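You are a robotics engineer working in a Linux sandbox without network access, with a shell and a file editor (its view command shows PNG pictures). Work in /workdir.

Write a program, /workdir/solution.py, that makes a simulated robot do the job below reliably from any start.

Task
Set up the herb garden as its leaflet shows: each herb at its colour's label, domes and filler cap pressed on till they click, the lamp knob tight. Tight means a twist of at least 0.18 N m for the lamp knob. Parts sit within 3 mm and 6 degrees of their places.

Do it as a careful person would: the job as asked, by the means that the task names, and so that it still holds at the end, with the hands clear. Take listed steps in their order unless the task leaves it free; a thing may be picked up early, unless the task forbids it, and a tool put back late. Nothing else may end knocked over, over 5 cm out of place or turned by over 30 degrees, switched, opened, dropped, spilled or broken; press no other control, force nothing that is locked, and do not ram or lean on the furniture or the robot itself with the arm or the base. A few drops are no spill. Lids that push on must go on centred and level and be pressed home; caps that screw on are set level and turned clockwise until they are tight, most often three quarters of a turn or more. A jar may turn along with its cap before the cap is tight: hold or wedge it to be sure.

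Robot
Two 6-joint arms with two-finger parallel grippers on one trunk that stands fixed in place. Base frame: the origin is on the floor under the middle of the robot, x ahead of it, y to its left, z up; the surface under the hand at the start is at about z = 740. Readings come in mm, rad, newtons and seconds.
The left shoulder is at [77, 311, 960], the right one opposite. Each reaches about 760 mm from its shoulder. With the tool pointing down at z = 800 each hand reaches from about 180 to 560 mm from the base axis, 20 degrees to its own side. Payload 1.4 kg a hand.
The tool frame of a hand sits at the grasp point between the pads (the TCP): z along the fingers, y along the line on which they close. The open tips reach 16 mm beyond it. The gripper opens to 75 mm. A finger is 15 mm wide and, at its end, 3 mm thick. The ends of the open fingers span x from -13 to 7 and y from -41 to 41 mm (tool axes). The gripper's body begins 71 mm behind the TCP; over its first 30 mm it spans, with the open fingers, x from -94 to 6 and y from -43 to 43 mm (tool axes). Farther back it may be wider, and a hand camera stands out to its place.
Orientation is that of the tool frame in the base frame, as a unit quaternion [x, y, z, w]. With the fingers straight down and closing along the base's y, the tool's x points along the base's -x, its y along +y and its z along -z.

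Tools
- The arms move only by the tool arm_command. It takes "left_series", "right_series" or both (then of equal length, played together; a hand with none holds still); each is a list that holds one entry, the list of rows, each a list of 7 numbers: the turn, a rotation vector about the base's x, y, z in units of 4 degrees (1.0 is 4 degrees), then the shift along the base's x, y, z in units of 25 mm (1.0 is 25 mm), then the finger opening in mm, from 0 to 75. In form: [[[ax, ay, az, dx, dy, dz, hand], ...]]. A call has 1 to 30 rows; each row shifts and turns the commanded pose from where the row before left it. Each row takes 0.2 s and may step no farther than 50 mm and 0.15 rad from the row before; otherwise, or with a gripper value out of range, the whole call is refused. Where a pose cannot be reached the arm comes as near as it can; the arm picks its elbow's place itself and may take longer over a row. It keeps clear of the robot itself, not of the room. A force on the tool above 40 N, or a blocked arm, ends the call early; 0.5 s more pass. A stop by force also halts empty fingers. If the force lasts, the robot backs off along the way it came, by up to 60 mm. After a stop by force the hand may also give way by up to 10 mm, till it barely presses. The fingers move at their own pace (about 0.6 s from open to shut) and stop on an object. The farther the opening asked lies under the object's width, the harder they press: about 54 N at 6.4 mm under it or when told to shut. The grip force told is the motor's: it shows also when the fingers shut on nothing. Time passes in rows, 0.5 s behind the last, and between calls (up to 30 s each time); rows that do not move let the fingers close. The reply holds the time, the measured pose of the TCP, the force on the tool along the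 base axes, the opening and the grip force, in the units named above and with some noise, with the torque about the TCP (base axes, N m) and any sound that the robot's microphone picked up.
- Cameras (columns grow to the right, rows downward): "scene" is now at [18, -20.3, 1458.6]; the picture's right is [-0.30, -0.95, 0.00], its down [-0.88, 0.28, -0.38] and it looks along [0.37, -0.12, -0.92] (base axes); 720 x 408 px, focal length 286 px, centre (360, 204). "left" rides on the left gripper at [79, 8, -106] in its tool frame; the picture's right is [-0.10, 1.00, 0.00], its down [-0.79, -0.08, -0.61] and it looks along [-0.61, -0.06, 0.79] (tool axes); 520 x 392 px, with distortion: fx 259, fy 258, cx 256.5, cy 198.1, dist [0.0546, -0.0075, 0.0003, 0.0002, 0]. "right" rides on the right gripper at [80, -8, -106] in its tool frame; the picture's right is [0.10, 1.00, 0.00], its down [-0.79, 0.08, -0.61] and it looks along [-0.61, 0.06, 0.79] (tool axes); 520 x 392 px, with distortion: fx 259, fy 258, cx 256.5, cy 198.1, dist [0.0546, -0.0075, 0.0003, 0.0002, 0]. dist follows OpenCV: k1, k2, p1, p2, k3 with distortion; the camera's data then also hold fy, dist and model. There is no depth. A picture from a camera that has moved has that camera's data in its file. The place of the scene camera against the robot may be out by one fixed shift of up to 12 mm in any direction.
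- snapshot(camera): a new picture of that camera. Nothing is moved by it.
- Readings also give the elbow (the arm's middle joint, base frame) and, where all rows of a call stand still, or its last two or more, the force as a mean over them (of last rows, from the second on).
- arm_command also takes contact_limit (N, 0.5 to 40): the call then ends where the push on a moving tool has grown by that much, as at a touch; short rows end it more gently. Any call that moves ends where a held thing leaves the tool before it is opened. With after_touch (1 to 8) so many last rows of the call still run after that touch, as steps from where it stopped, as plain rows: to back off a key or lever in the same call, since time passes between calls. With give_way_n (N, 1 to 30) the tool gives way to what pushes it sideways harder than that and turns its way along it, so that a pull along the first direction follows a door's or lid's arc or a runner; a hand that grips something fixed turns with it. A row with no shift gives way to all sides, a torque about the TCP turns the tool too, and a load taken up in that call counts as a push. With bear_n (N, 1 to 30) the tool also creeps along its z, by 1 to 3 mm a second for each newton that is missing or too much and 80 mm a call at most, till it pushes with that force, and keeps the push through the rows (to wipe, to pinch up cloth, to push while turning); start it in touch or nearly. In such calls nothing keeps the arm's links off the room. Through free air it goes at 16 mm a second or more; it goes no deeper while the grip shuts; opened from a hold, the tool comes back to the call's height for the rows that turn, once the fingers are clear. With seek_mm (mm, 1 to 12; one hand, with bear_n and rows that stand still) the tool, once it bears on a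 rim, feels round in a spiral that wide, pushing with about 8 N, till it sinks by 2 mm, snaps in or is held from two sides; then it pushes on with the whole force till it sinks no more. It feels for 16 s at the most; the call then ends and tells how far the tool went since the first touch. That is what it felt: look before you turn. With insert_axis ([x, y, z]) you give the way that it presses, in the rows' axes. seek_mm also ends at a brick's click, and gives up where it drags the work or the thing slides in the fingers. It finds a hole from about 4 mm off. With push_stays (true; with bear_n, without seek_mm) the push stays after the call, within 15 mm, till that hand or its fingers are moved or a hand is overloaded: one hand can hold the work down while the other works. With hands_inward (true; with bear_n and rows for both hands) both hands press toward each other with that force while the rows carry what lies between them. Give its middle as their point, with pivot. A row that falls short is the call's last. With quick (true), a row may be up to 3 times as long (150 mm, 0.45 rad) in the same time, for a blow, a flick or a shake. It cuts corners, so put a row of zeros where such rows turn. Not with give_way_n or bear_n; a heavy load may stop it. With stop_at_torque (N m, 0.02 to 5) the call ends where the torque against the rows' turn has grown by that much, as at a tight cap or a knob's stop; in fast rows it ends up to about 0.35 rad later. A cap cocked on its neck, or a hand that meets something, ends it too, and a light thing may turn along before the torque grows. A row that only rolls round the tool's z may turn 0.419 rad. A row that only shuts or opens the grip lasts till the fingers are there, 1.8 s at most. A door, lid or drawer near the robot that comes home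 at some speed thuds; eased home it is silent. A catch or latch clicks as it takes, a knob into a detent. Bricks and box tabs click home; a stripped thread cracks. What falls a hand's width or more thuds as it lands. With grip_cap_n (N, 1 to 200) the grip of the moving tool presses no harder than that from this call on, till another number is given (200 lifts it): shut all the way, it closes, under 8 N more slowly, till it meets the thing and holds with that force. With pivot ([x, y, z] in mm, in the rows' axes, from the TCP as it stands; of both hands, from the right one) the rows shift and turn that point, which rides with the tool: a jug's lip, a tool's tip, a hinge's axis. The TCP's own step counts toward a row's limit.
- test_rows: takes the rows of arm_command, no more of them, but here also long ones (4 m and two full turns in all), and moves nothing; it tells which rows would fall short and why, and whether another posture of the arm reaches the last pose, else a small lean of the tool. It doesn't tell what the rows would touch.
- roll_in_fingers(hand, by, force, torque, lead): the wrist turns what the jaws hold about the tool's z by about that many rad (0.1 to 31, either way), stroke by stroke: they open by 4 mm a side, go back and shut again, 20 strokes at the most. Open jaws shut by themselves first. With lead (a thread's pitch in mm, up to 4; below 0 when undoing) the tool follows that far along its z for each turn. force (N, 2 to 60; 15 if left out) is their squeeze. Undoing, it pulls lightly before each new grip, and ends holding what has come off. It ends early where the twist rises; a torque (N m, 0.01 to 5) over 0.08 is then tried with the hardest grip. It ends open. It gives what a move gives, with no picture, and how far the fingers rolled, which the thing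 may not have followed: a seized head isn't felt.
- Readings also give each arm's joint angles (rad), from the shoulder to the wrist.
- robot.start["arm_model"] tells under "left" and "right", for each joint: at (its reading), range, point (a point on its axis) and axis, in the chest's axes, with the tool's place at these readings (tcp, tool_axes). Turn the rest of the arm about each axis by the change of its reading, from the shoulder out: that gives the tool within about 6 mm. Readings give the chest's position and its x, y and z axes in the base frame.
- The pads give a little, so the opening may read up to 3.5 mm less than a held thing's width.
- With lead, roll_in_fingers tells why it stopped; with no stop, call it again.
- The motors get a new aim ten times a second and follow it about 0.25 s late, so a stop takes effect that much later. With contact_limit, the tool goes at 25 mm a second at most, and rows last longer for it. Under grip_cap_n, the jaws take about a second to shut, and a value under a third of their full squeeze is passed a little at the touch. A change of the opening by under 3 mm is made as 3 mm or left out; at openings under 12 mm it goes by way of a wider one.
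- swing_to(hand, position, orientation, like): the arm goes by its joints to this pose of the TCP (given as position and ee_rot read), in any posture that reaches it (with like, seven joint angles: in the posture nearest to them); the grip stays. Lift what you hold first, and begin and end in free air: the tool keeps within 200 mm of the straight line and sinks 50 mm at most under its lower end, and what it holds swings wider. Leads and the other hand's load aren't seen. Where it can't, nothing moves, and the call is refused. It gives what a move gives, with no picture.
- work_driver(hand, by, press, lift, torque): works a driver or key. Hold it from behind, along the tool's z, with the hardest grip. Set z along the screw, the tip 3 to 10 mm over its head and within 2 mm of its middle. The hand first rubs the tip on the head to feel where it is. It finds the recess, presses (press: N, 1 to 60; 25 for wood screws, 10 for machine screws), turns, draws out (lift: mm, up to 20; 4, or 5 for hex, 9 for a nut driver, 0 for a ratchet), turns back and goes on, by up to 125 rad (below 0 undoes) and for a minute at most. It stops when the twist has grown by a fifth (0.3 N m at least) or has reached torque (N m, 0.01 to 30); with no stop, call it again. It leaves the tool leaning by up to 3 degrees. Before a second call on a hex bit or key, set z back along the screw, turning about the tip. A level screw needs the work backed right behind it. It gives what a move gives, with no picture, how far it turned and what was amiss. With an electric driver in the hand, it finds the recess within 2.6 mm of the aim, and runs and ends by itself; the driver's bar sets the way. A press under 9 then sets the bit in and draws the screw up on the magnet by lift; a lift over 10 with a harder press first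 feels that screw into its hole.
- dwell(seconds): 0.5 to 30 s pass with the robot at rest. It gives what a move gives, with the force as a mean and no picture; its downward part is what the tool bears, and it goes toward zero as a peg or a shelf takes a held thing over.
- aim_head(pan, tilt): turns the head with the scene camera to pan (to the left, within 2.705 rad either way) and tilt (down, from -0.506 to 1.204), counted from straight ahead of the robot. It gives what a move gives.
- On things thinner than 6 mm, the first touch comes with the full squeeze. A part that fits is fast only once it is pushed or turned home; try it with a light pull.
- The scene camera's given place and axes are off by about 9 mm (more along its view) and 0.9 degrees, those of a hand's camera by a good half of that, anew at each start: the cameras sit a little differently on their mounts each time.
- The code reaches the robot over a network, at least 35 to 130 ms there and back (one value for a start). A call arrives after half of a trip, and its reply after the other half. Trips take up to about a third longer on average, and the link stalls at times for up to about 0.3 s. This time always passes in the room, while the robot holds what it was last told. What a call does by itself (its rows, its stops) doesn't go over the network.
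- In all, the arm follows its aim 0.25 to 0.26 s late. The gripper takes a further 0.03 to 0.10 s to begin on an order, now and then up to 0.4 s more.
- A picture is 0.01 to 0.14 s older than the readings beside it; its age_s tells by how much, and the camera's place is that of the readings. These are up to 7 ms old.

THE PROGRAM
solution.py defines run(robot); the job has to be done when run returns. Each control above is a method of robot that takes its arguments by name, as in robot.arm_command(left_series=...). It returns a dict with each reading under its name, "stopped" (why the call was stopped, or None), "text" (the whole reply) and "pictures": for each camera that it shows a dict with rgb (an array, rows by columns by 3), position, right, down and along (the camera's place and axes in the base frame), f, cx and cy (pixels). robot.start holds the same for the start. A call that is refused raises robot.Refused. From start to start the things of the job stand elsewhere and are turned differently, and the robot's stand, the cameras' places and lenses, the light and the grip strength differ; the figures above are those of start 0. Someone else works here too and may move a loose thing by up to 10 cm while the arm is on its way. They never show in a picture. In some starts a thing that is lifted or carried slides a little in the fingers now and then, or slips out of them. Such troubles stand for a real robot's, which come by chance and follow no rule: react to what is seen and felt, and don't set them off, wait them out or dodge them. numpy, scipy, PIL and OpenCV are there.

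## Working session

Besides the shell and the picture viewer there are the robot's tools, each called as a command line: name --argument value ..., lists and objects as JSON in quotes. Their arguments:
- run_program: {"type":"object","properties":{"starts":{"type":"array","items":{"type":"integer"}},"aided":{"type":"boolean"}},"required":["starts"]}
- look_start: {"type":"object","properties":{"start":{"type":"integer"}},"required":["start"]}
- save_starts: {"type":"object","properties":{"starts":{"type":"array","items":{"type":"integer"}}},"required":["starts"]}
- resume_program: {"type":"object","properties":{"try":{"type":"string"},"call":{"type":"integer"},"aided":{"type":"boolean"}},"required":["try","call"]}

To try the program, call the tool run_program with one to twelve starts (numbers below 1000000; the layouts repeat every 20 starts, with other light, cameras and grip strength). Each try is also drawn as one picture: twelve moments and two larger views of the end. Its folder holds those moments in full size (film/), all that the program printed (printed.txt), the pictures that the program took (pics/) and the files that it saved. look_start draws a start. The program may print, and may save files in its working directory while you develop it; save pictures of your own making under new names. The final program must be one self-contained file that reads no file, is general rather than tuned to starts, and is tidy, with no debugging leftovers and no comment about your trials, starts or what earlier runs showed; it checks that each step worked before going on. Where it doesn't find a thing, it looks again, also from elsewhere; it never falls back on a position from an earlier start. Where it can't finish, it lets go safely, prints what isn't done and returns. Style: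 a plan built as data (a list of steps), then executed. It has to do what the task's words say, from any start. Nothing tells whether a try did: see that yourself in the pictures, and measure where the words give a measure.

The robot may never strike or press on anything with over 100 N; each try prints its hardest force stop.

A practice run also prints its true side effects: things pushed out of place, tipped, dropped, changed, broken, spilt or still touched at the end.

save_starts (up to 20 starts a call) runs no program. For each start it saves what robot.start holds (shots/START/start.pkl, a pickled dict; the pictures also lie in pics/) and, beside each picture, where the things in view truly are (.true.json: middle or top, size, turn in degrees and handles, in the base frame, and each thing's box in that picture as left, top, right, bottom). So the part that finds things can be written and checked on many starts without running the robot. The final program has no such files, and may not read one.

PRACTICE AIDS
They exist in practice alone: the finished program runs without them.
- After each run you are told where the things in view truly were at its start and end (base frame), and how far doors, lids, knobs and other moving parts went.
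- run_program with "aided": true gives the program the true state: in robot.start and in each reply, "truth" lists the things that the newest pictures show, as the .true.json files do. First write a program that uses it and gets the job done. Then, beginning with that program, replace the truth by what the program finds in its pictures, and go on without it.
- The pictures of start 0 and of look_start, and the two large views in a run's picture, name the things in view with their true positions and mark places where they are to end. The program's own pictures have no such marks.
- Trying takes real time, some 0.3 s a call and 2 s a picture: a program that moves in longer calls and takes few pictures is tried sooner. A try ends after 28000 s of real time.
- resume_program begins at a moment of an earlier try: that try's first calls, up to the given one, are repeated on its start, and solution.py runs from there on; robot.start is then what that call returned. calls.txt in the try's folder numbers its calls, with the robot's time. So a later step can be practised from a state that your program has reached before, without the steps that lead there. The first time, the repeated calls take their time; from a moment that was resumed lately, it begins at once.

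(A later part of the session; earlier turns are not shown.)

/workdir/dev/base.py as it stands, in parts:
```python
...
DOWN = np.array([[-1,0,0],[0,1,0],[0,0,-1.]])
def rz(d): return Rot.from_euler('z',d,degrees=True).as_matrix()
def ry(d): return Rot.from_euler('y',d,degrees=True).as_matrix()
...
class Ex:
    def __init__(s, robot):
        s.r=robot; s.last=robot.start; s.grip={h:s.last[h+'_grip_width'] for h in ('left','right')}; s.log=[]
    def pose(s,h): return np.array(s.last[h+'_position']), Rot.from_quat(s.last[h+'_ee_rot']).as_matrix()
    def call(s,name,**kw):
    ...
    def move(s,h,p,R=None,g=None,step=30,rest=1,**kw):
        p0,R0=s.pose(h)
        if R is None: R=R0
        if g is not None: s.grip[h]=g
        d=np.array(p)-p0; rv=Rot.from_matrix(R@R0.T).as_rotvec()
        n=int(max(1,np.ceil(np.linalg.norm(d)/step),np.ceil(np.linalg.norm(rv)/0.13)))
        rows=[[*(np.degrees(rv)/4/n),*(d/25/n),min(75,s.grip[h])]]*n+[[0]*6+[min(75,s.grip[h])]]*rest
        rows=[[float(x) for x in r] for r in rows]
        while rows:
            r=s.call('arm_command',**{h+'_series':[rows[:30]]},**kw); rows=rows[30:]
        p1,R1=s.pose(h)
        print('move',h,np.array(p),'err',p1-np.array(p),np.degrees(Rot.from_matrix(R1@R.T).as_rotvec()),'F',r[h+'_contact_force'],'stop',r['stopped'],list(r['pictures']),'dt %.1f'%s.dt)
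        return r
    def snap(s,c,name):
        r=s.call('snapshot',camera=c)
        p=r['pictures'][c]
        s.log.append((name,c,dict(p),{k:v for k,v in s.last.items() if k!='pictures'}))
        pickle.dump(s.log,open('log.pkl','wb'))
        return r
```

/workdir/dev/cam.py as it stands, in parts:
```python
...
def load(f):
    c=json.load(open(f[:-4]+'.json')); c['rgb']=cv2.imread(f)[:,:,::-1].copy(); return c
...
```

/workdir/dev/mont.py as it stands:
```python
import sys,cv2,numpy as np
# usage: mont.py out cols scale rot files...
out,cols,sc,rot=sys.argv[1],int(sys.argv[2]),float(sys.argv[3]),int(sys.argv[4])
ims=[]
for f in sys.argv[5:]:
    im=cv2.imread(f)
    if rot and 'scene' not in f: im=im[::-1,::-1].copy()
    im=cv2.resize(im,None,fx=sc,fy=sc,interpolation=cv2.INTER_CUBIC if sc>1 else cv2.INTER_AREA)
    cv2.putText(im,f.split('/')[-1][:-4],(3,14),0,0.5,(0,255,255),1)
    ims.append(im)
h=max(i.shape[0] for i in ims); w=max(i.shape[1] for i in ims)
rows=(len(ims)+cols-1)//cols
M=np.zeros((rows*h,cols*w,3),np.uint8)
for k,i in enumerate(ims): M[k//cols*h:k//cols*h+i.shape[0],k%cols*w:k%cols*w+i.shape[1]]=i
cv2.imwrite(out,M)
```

View /workdir/pics/m.png

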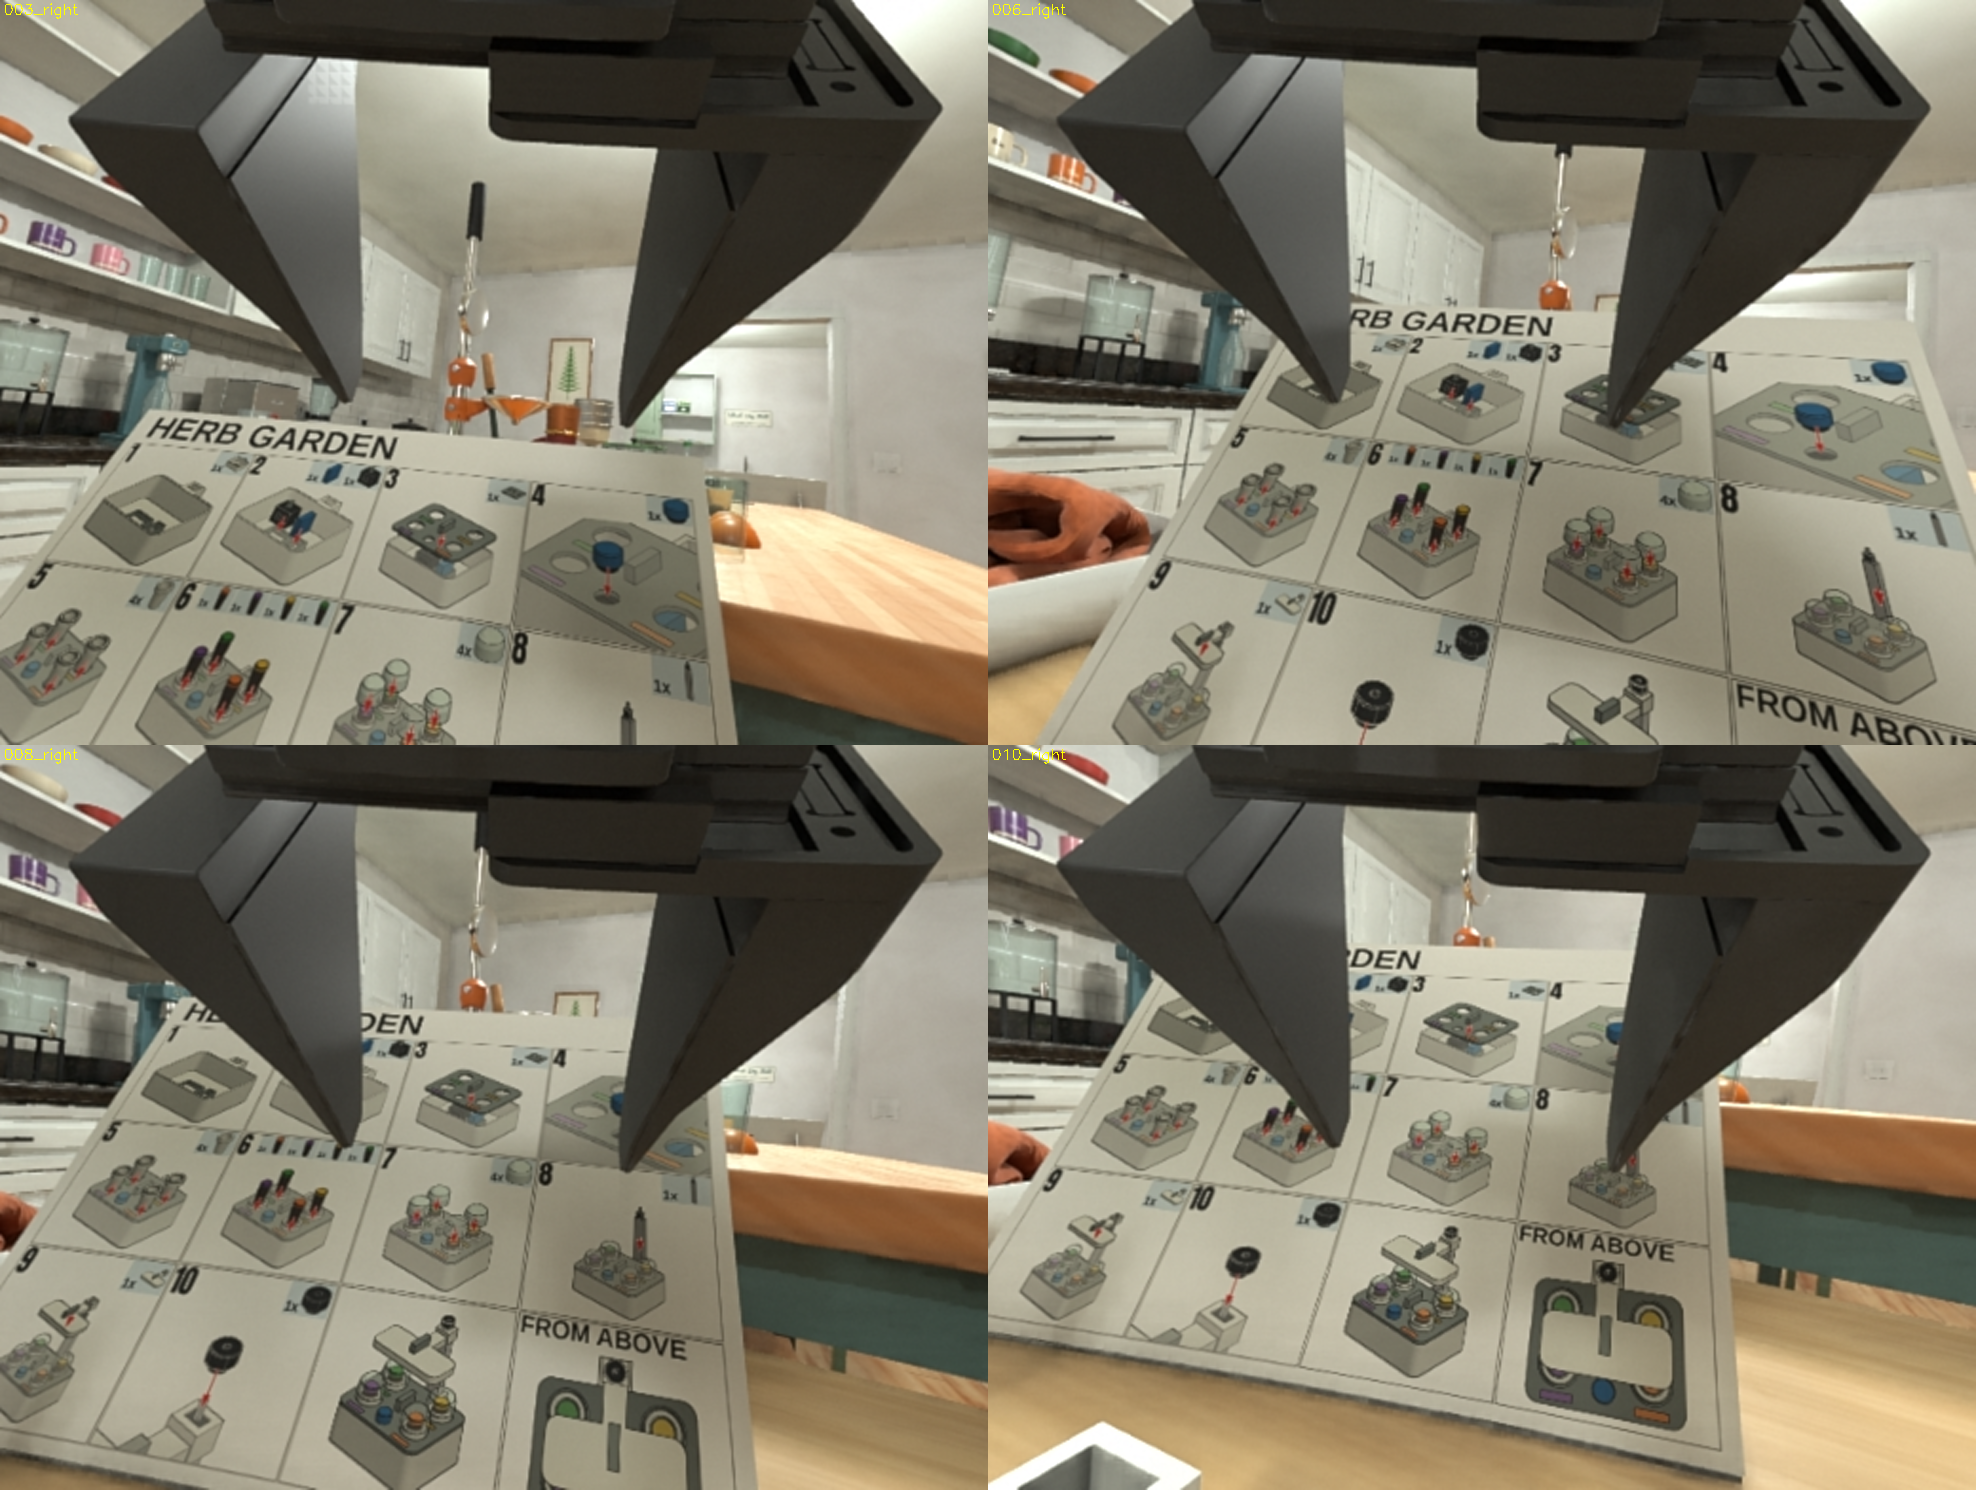

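View /workdir/pics/m2.png

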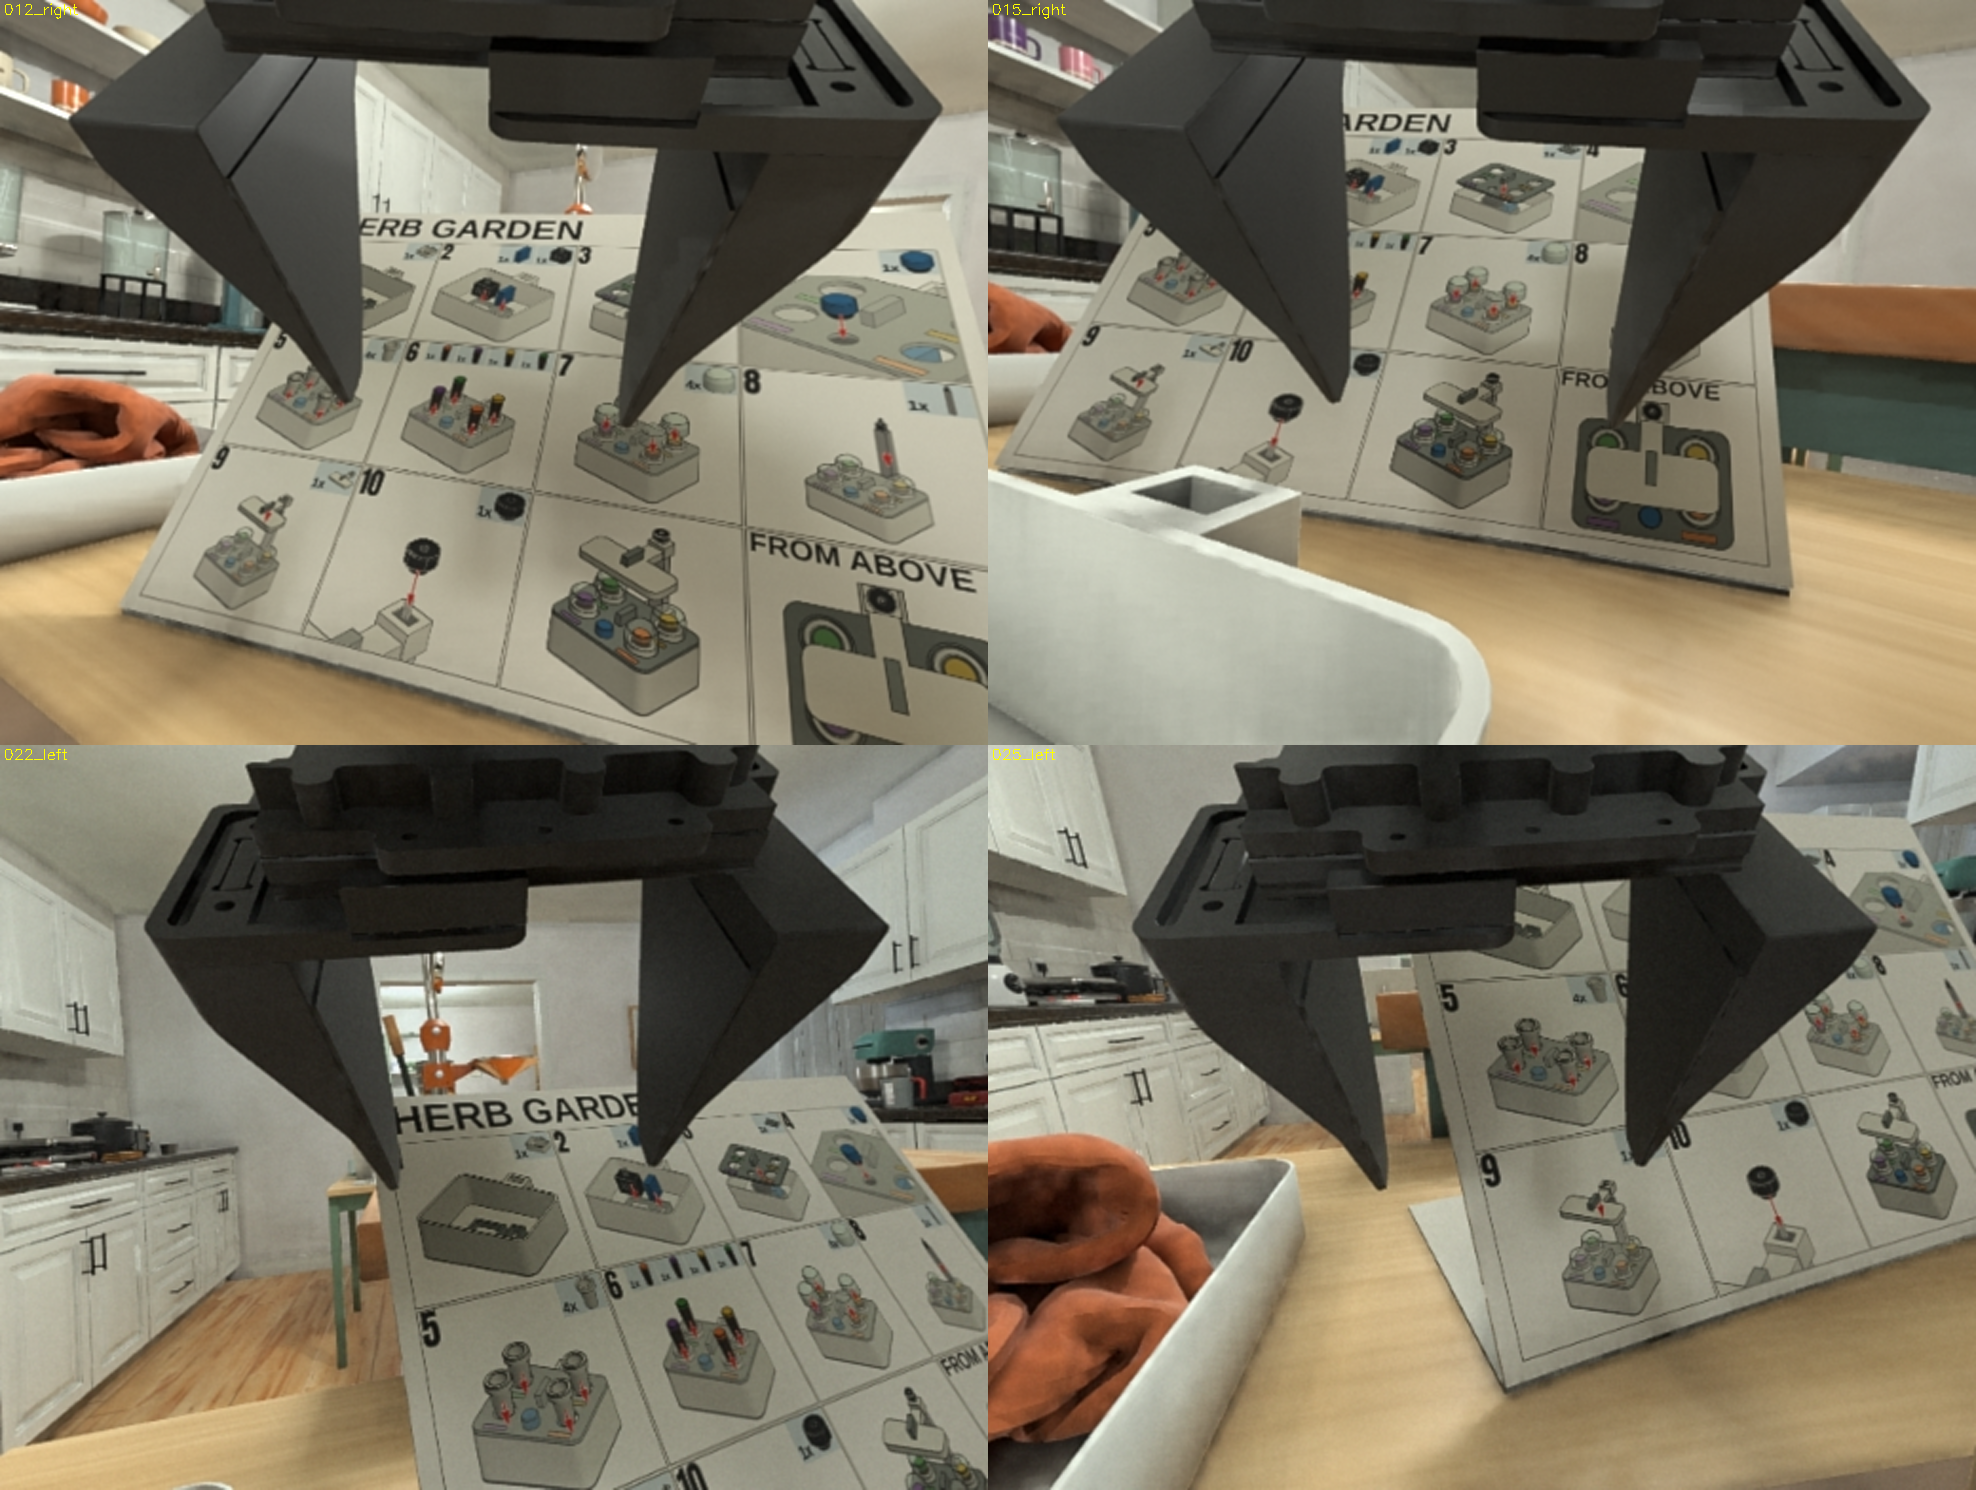

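```bash
cd /workdir; python3 - <<'E'
s=open('dev/base.py').read()
s=s.replace("s.log=[]\n","s.log=[]; s.cmd={h:s.pose(h) for h in ('left','right')}\n",1)
s=s.replace("p0,R0=s.pose(h)\n        if R is None: R=R0","p0,R0=s.cmd[h]\n        if R is None: R=R0\n        s.cmd[h]=(np.array(p,float),R)")
open('dev/base.py','w').write(s)
E
cat > solution.py <<'E'
import sys; sys.path.insert(0,'/workdir/dev')
from base import *; from kin import *
def run(robot):
    e=Ex(robot)
    K={h:Kin(robot.start,h) for h in('left','right')}
    def view(h,p,yaw,pitch,name='v'):
        R=rz(yaw)@ry(-pitch)@DOWN
        q,err=K[h].ik(np.array(p,float),R)
        if err>0.5: print('unreachable',p,yaw,pitch,err); return
        e.move(h,p,R); e.snap(h,name)
    for p,yaw,pitch in [([420,-260,900],0,0),([400,-260,830],0,0),([480,-260,830],0,0),([540,-290,830],0,15),([620,-280,830],0,25),([600,-230,830],40,25),([520,-280,830],-70,5),([520,-230,830],80,5),
        ([450,-60,930],0,0),([440,-40,830],0,0),([420,-10,830],50,0),([400,-80,830],-50,0),([480,-40,835],0,25),([580,-40,860],20,28),([590,-40,845],0,33),([560,-10,860],60,32),([620,-40,860],25,40),([490,-40,880],80,10),([490,-40,880],20,8),([400,-100,950],0,0)]:
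        view('right',p,yaw,pitch)
    e.move('right',[300,-350,1000],DOWN)
    for p,yaw,pitch in [([420,230,930],0,0),([400,230,840],0,0),([480,230,840],0,0),([540,265,835],0,15),([600,250,830],0,25),([540,200,840],-70,10),([500,260,840],70,0),([420,120,845],0,0),([480,120,845],-10,10),([450,100,845],-70,0),([500,200,900],-30,25),([560,190,900],-30,45),([560,190,980],-30,40),([450,100,980],-30,20),([540,-20,870],-50,30),([450,100,980],-30,20)]:
        view('left',p,yaw,pitch)
E
```

```text
(no output)
```

run_program --starts '[1]' --aided true

```text
start 1: the program ran to its end; ended at 83 s after 69 calls; force stops 0; side effects: none; picture: runs/005_start1/film.png
truly, at the start (base frame, mm): water pump middle [510.0, 265.0, 771.0], turned -90.0 degrees; pump filter middle [510.0, 191.0, 766.0], turned -90.0 degrees; grow deck middle [393.0, -40.0, 763.0], turned -90.0 degrees; grow basket middle [434.0, 265.0, 773.0], turned -90.0 degrees; basil plug middle [357.0, 118.0, 777.0], turned -90.0 degrees; grow basket middle [434.0, 191.0, 773.0], turned -90.0 degrees; dill plug middle [417.0, 118.0, 777.0], turned -90.0 degrees; grow basket middle [362.0, 265.0, 773.0], turned -90.0 degrees; thyme plug middle [477.0, 118.0, 777.0], turned -90.0 degrees; grow basket middle [362.0, 191.0, 773.0], turned -90.0 degrees; chive plug middle [537.0, 118.0, 777.0], turned -90.0 degrees; lamp mast middle [617.0, 125.0, 833.0], turned -90.0 degrees; grow lamp middle [570.0, -280.0, 762.0], turned -90.0 degrees; filler cap middle [582.0, 265.0, 759.0], turned -90.0 degrees; grow dome middle [360.0, -215.0, 767.0], turned -90.0 degrees; grow dome middle [360.0, -297.0, 767.0], turned -90.0 degrees
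truly, at the end (base frame, mm): water pump middle [510.0, 265.0, 771.0], turned -90.0 degrees; pump filter middle [510.0, 191.0, 766.0], turned -90.0 degrees; grow deck middle [393.0, -40.0, 763.0], turned -90.0 degrees; grow basket middle [434.0, 265.0, 773.0], turned -90.0 degrees; basil plug middle [357.0, 118.0, 777.0], turned -90.0 degrees; grow basket middle [434.0, 191.0, 773.0], turned -90.0 degrees; dill plug middle [417.0, 118.0, 777.0], turned -90.0 degrees; grow basket middle [362.0, 265.0, 773.0], turned -90.0 degrees; thyme plug middle [477.0, 118.0, 777.0], turned -90.0 degrees; grow basket middle [362.0, 191.0, 773.0], turned -90.0 degrees; chive plug middle [537.0, 118.0, 777.0], turned -90.0 degrees; lamp mast middle [617.0, 125.0, 833.0], turned -90.0 degrees; grow lamp middle [594.0, -227.0, 762.0], turned -100.0 degrees; filler cap middle [582.0, 265.0, 759.0], turned -90.0 degrees; grow dome middle [360.0, -215.0, 767.0], turned -90.0 degrees; grow dome middle [360.0, -297.0, 767.0], turned -90.0 degrees
 [4.1, 2.6, -0.5] stop None [] dt 3.6
move right [480 -40 835] err [ 2.  -0.1  5.2] [ 0.5  0.2 -0.1] F [0.4, 1.1, 0.2] stop None [] dt 2.4
move right [580 -40 860] err [1.8 2.2 5.8] [ 0.2 -0.5  0.1] F [3.3, 1.9, 0.6] stop None [] dt 1.8
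move right [590 -40 845] err [ 1.  -3.8 -2.2] [-0.2  0.8  0.3] F [-2.8, -1.5, 0.4] stop None [] dt 1.4
move right [560 -10 860] err [1.6 2.7 8.5] [ 0.  -1.1 -0.2] F [-3.9, -2.3, -0.3] stop None [] dt 2.6
move right [620 -40 860] err [-1.7  1.3 -1.7] [-0.2  0.5  0.6] F [-1.4, 0.2, 0.4] stop None [] dt 1.8
move right [490 -40 880] err [ 1.6 -0.7 -0.5] [ 0.1  0.3 -0.6] F [2.5, 0.4, -0.2] stop None [] dt 2.6
unreachable [490, -40, 880] 20 8 1.844321827803894
move right [ 400 -100  950] err [ 0.9  2.1 -6.6] [0.2 0.6 0.3] F [1.7, 1.8, -0.4] stop None [] dt 2.7
move right [ 300 -350 1000] err [ 1.8 -0.5 -0.9] [-0.1  0.2  0. ] F [1.9, -0.3, 1.0] stop None [] dt 2.4
move left [420 230 930] err [0.9 2.8 2. ] [-0.3 -0.5 -0.1] F [-3.3, 1.4, 0.2] stop None [] dt 2.2
move left [400 230 840] err [3.  0.6 5.4] [-0.3 -0.7 -0.1] F [1.0, 0.4, 0.7] stop None [] dt 1.4
move left [480 230 840] err [ 2.7 -3.9  3.3] [-0.5 -0.6  0.1] F [-5.3, 0.3, -0.9] stop None [] dt 1.3
move left [540 265 835] err [-1.6 -1.5 -5.3] [-0.2  0.7 -0. ] F [3.5, 0.3, -0.8] stop None [] dt 1.2
move left [600 250 830] err [0.3 1.4 1.2] [-0.3 -0.1 -0.2] F [-4.8, -0.2, 0.1] stop None [] dt 1.2
move left [540 200 840] err [0.4 1.2 3. ] [ 0.1 -0.4  0.6] F [-8.8, 2.0, 0.1] stop None [] dt 2.4
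move left [500 260 840] err [-0.2 -0.5 -5.8] [-0.   0.8 -0.6] F [3.3, -0.5, -0.9] stop None [] dt 3.9
move left [420 120 845] err [-2.   0.7 -4.3] [0.  0.6 0.7] F [4.1, -2.0, -0.9] stop None [] dt 2.5
move left [480 120 845] err [-3.8 -2.5  2.1] [-0.3  0.   0.3] F [-1.1, 0.0, -0.6] stop None [] dt 1.1
move left [450 100 845] err [2.9 0.5 2.8] [-0.6 -0.7  0.4] F [2.4, -1.1, 1.2] stop None [] dt 2.3
move left [500 200 900] err [-2.6  2.  -5.1] [ 0.6  0.7 -0.4] F [0.1, -0.7, -0.6] stop None [] dt 2.0
move left [560 190 900] err [ 1.1 -0.8 -1.2] [ 0.3 -0.  -0.2] F [3.6, -1.0, 0.0] stop None [] dt 1.3
move left [560 190 980] err [1.4 0.9 1.6] [-0.5 -0.6 -0.2] F [-5.7, 0.0, -1.8] stop None [] dt 1.2
move left [450 100 980] err [1.6 1.4 1.4] [-0.3 -0.5 -0.3] F [-6.1, 2.9, -3.5] stop None [] dt 1.6
move left [540 -20 870] err [1.7 3.3 7.2] [-0.5 -0.4  0.8] F [-5.6, 2.8, -0.4] stop None [] dt 2.1
move left [450 100 980] err [ 2.1 -3.5 -3.2] [-0.3 -0.1 -0.8] F [3.1, -2.3, 1.3] stop None [] dt 2.0
```

```bash
cd /workdir; head -12 runs/005_start1/printed.txt; F=($(ls runs/005_start1/pics/*.png | grep -v 000_)); echo ${#F[@]}; python3 dev/mont.py pics/m.png 3 1.25 1 ${F[@]:0:9};  python3 dev/mont.py pics/m2.png 3 1.25 1 ${F[@]:9:9}; python3 dev/mont.py pics/m3.png 3 1.25 1 ${F[@]:18:9}; python3 dev/mont.py pics/m4.png 3 1.25 1 ${F[@]:27:9}
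python3 -c "
import pickle
for n,c,p,r in pickle.load(open('runs/005_start1/log.pkl','rb'))[:10]:
    print(r['clock'],r['right_position'],[ (t['centre'],t['yaw']) for t in r['truth'] if t['name']=='grow lamp'])
"
```

```text
move right [ 420 -260  900] err [-1.4  0.6  2.6] [ 0.  -0.1 -0.2] F [-2.4, 0.6, 0.0] stop None [] dt 1.5
move right [ 400 -260  830] err [ 1.6 -0.9  1.8] [ 0.1 -0.7 -0.2] F [-0.1, 1.1, 0.6] stop None [] dt 1.1
move right [ 480 -260  830] err [0.  0.4 2. ] [ 0.1 -0.6 -0.2] F [-4.1, -1.1, -0.4] stop None [] dt 1.1
move right [ 540 -290  830] err [-2.7  3.4 -4.9] [0.1 1.2 0.2] F [-1.5, -0.3, 0.3] stop None [] dt 1.0
move right [ 620 -280  830] err [-0.8 -1.4  6.2] [ 0.  -0.1  0. ] F [-4.7, -0.5, -0.3] stop None [] dt 1.1
move right [ 600 -230  830] err [-1.7 -2.  -5.3] [-0.3  0.7 -0.6] F [-2.1, 0.8, -0.4] stop None [] dt 1.8
move right [ 520 -280  830] err [ 1.2  3.3 -6. ] [0.1 0.2 0.8] F [4.0, 0.6, -0.2] stop None [] dt 3.6
move right [ 520 -230  830] err [ 1.3 -1.8 -6.7] [-0.5  0.6 -0.5] F [7.6, 1.0, -0.9] stop None [] dt 6.3
unreachable [450, -60, 930] 0 0 68.1972332098933
move right [440 -40 830] err [-0.7 -0.6  6.1] [ 0.5 -0.3  0.1] F [-3.3, -3.5, -0.8] stop None [] dt 2.8
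move right [420 -10 830] err [0.9 1.1 3.9] [ 0.2 -0.2 -0.3] F [-3.0, -2.7, -0.2] stop None [] dt 2.1
move right [400 -80 830] err [-0.8  1.7 -3.9] [-0.3  0.7  0.5] F [4.1, 2.6, -0.5] stop None [] dt 3.6
34
2.0 [418.6, -259.4, 902.6] [([570.0, -280.0, 762.0], -90.0)]
3.5 [401.6, -260.9, 831.8] [([570.0, -280.0, 762.0], -90.0)]
5.1 [480.0, -259.6, 832.0] [([570.0, -280.0, 762.0], -90.0)]
6.6 [537.3, -286.6, 825.1] [([570.0, -280.0, 762.0], -90.0)]
8.0 [619.2, -281.4, 836.2] [([570.0, -280.0, 762.0], -90.0)]
10.1 [598.3, -232.0, 824.7] [([570.0, -280.0, 762.0], -90.0)]
14.0 [521.2, -276.7, 824.0] [([570.0, -280.0, 762.0], -90.0)]
19.1 [521.3, -231.8, 823.3] [([594.0, -227.0, 762.0], -100.0)]
22.2 [439.3, -40.6, 836.1] [([594.0, -227.0, 762.0], -100.0)]
24.5 [420.9, -8.9, 833.9] [([594.0, -227.0, 762.0], -100.0)]
```

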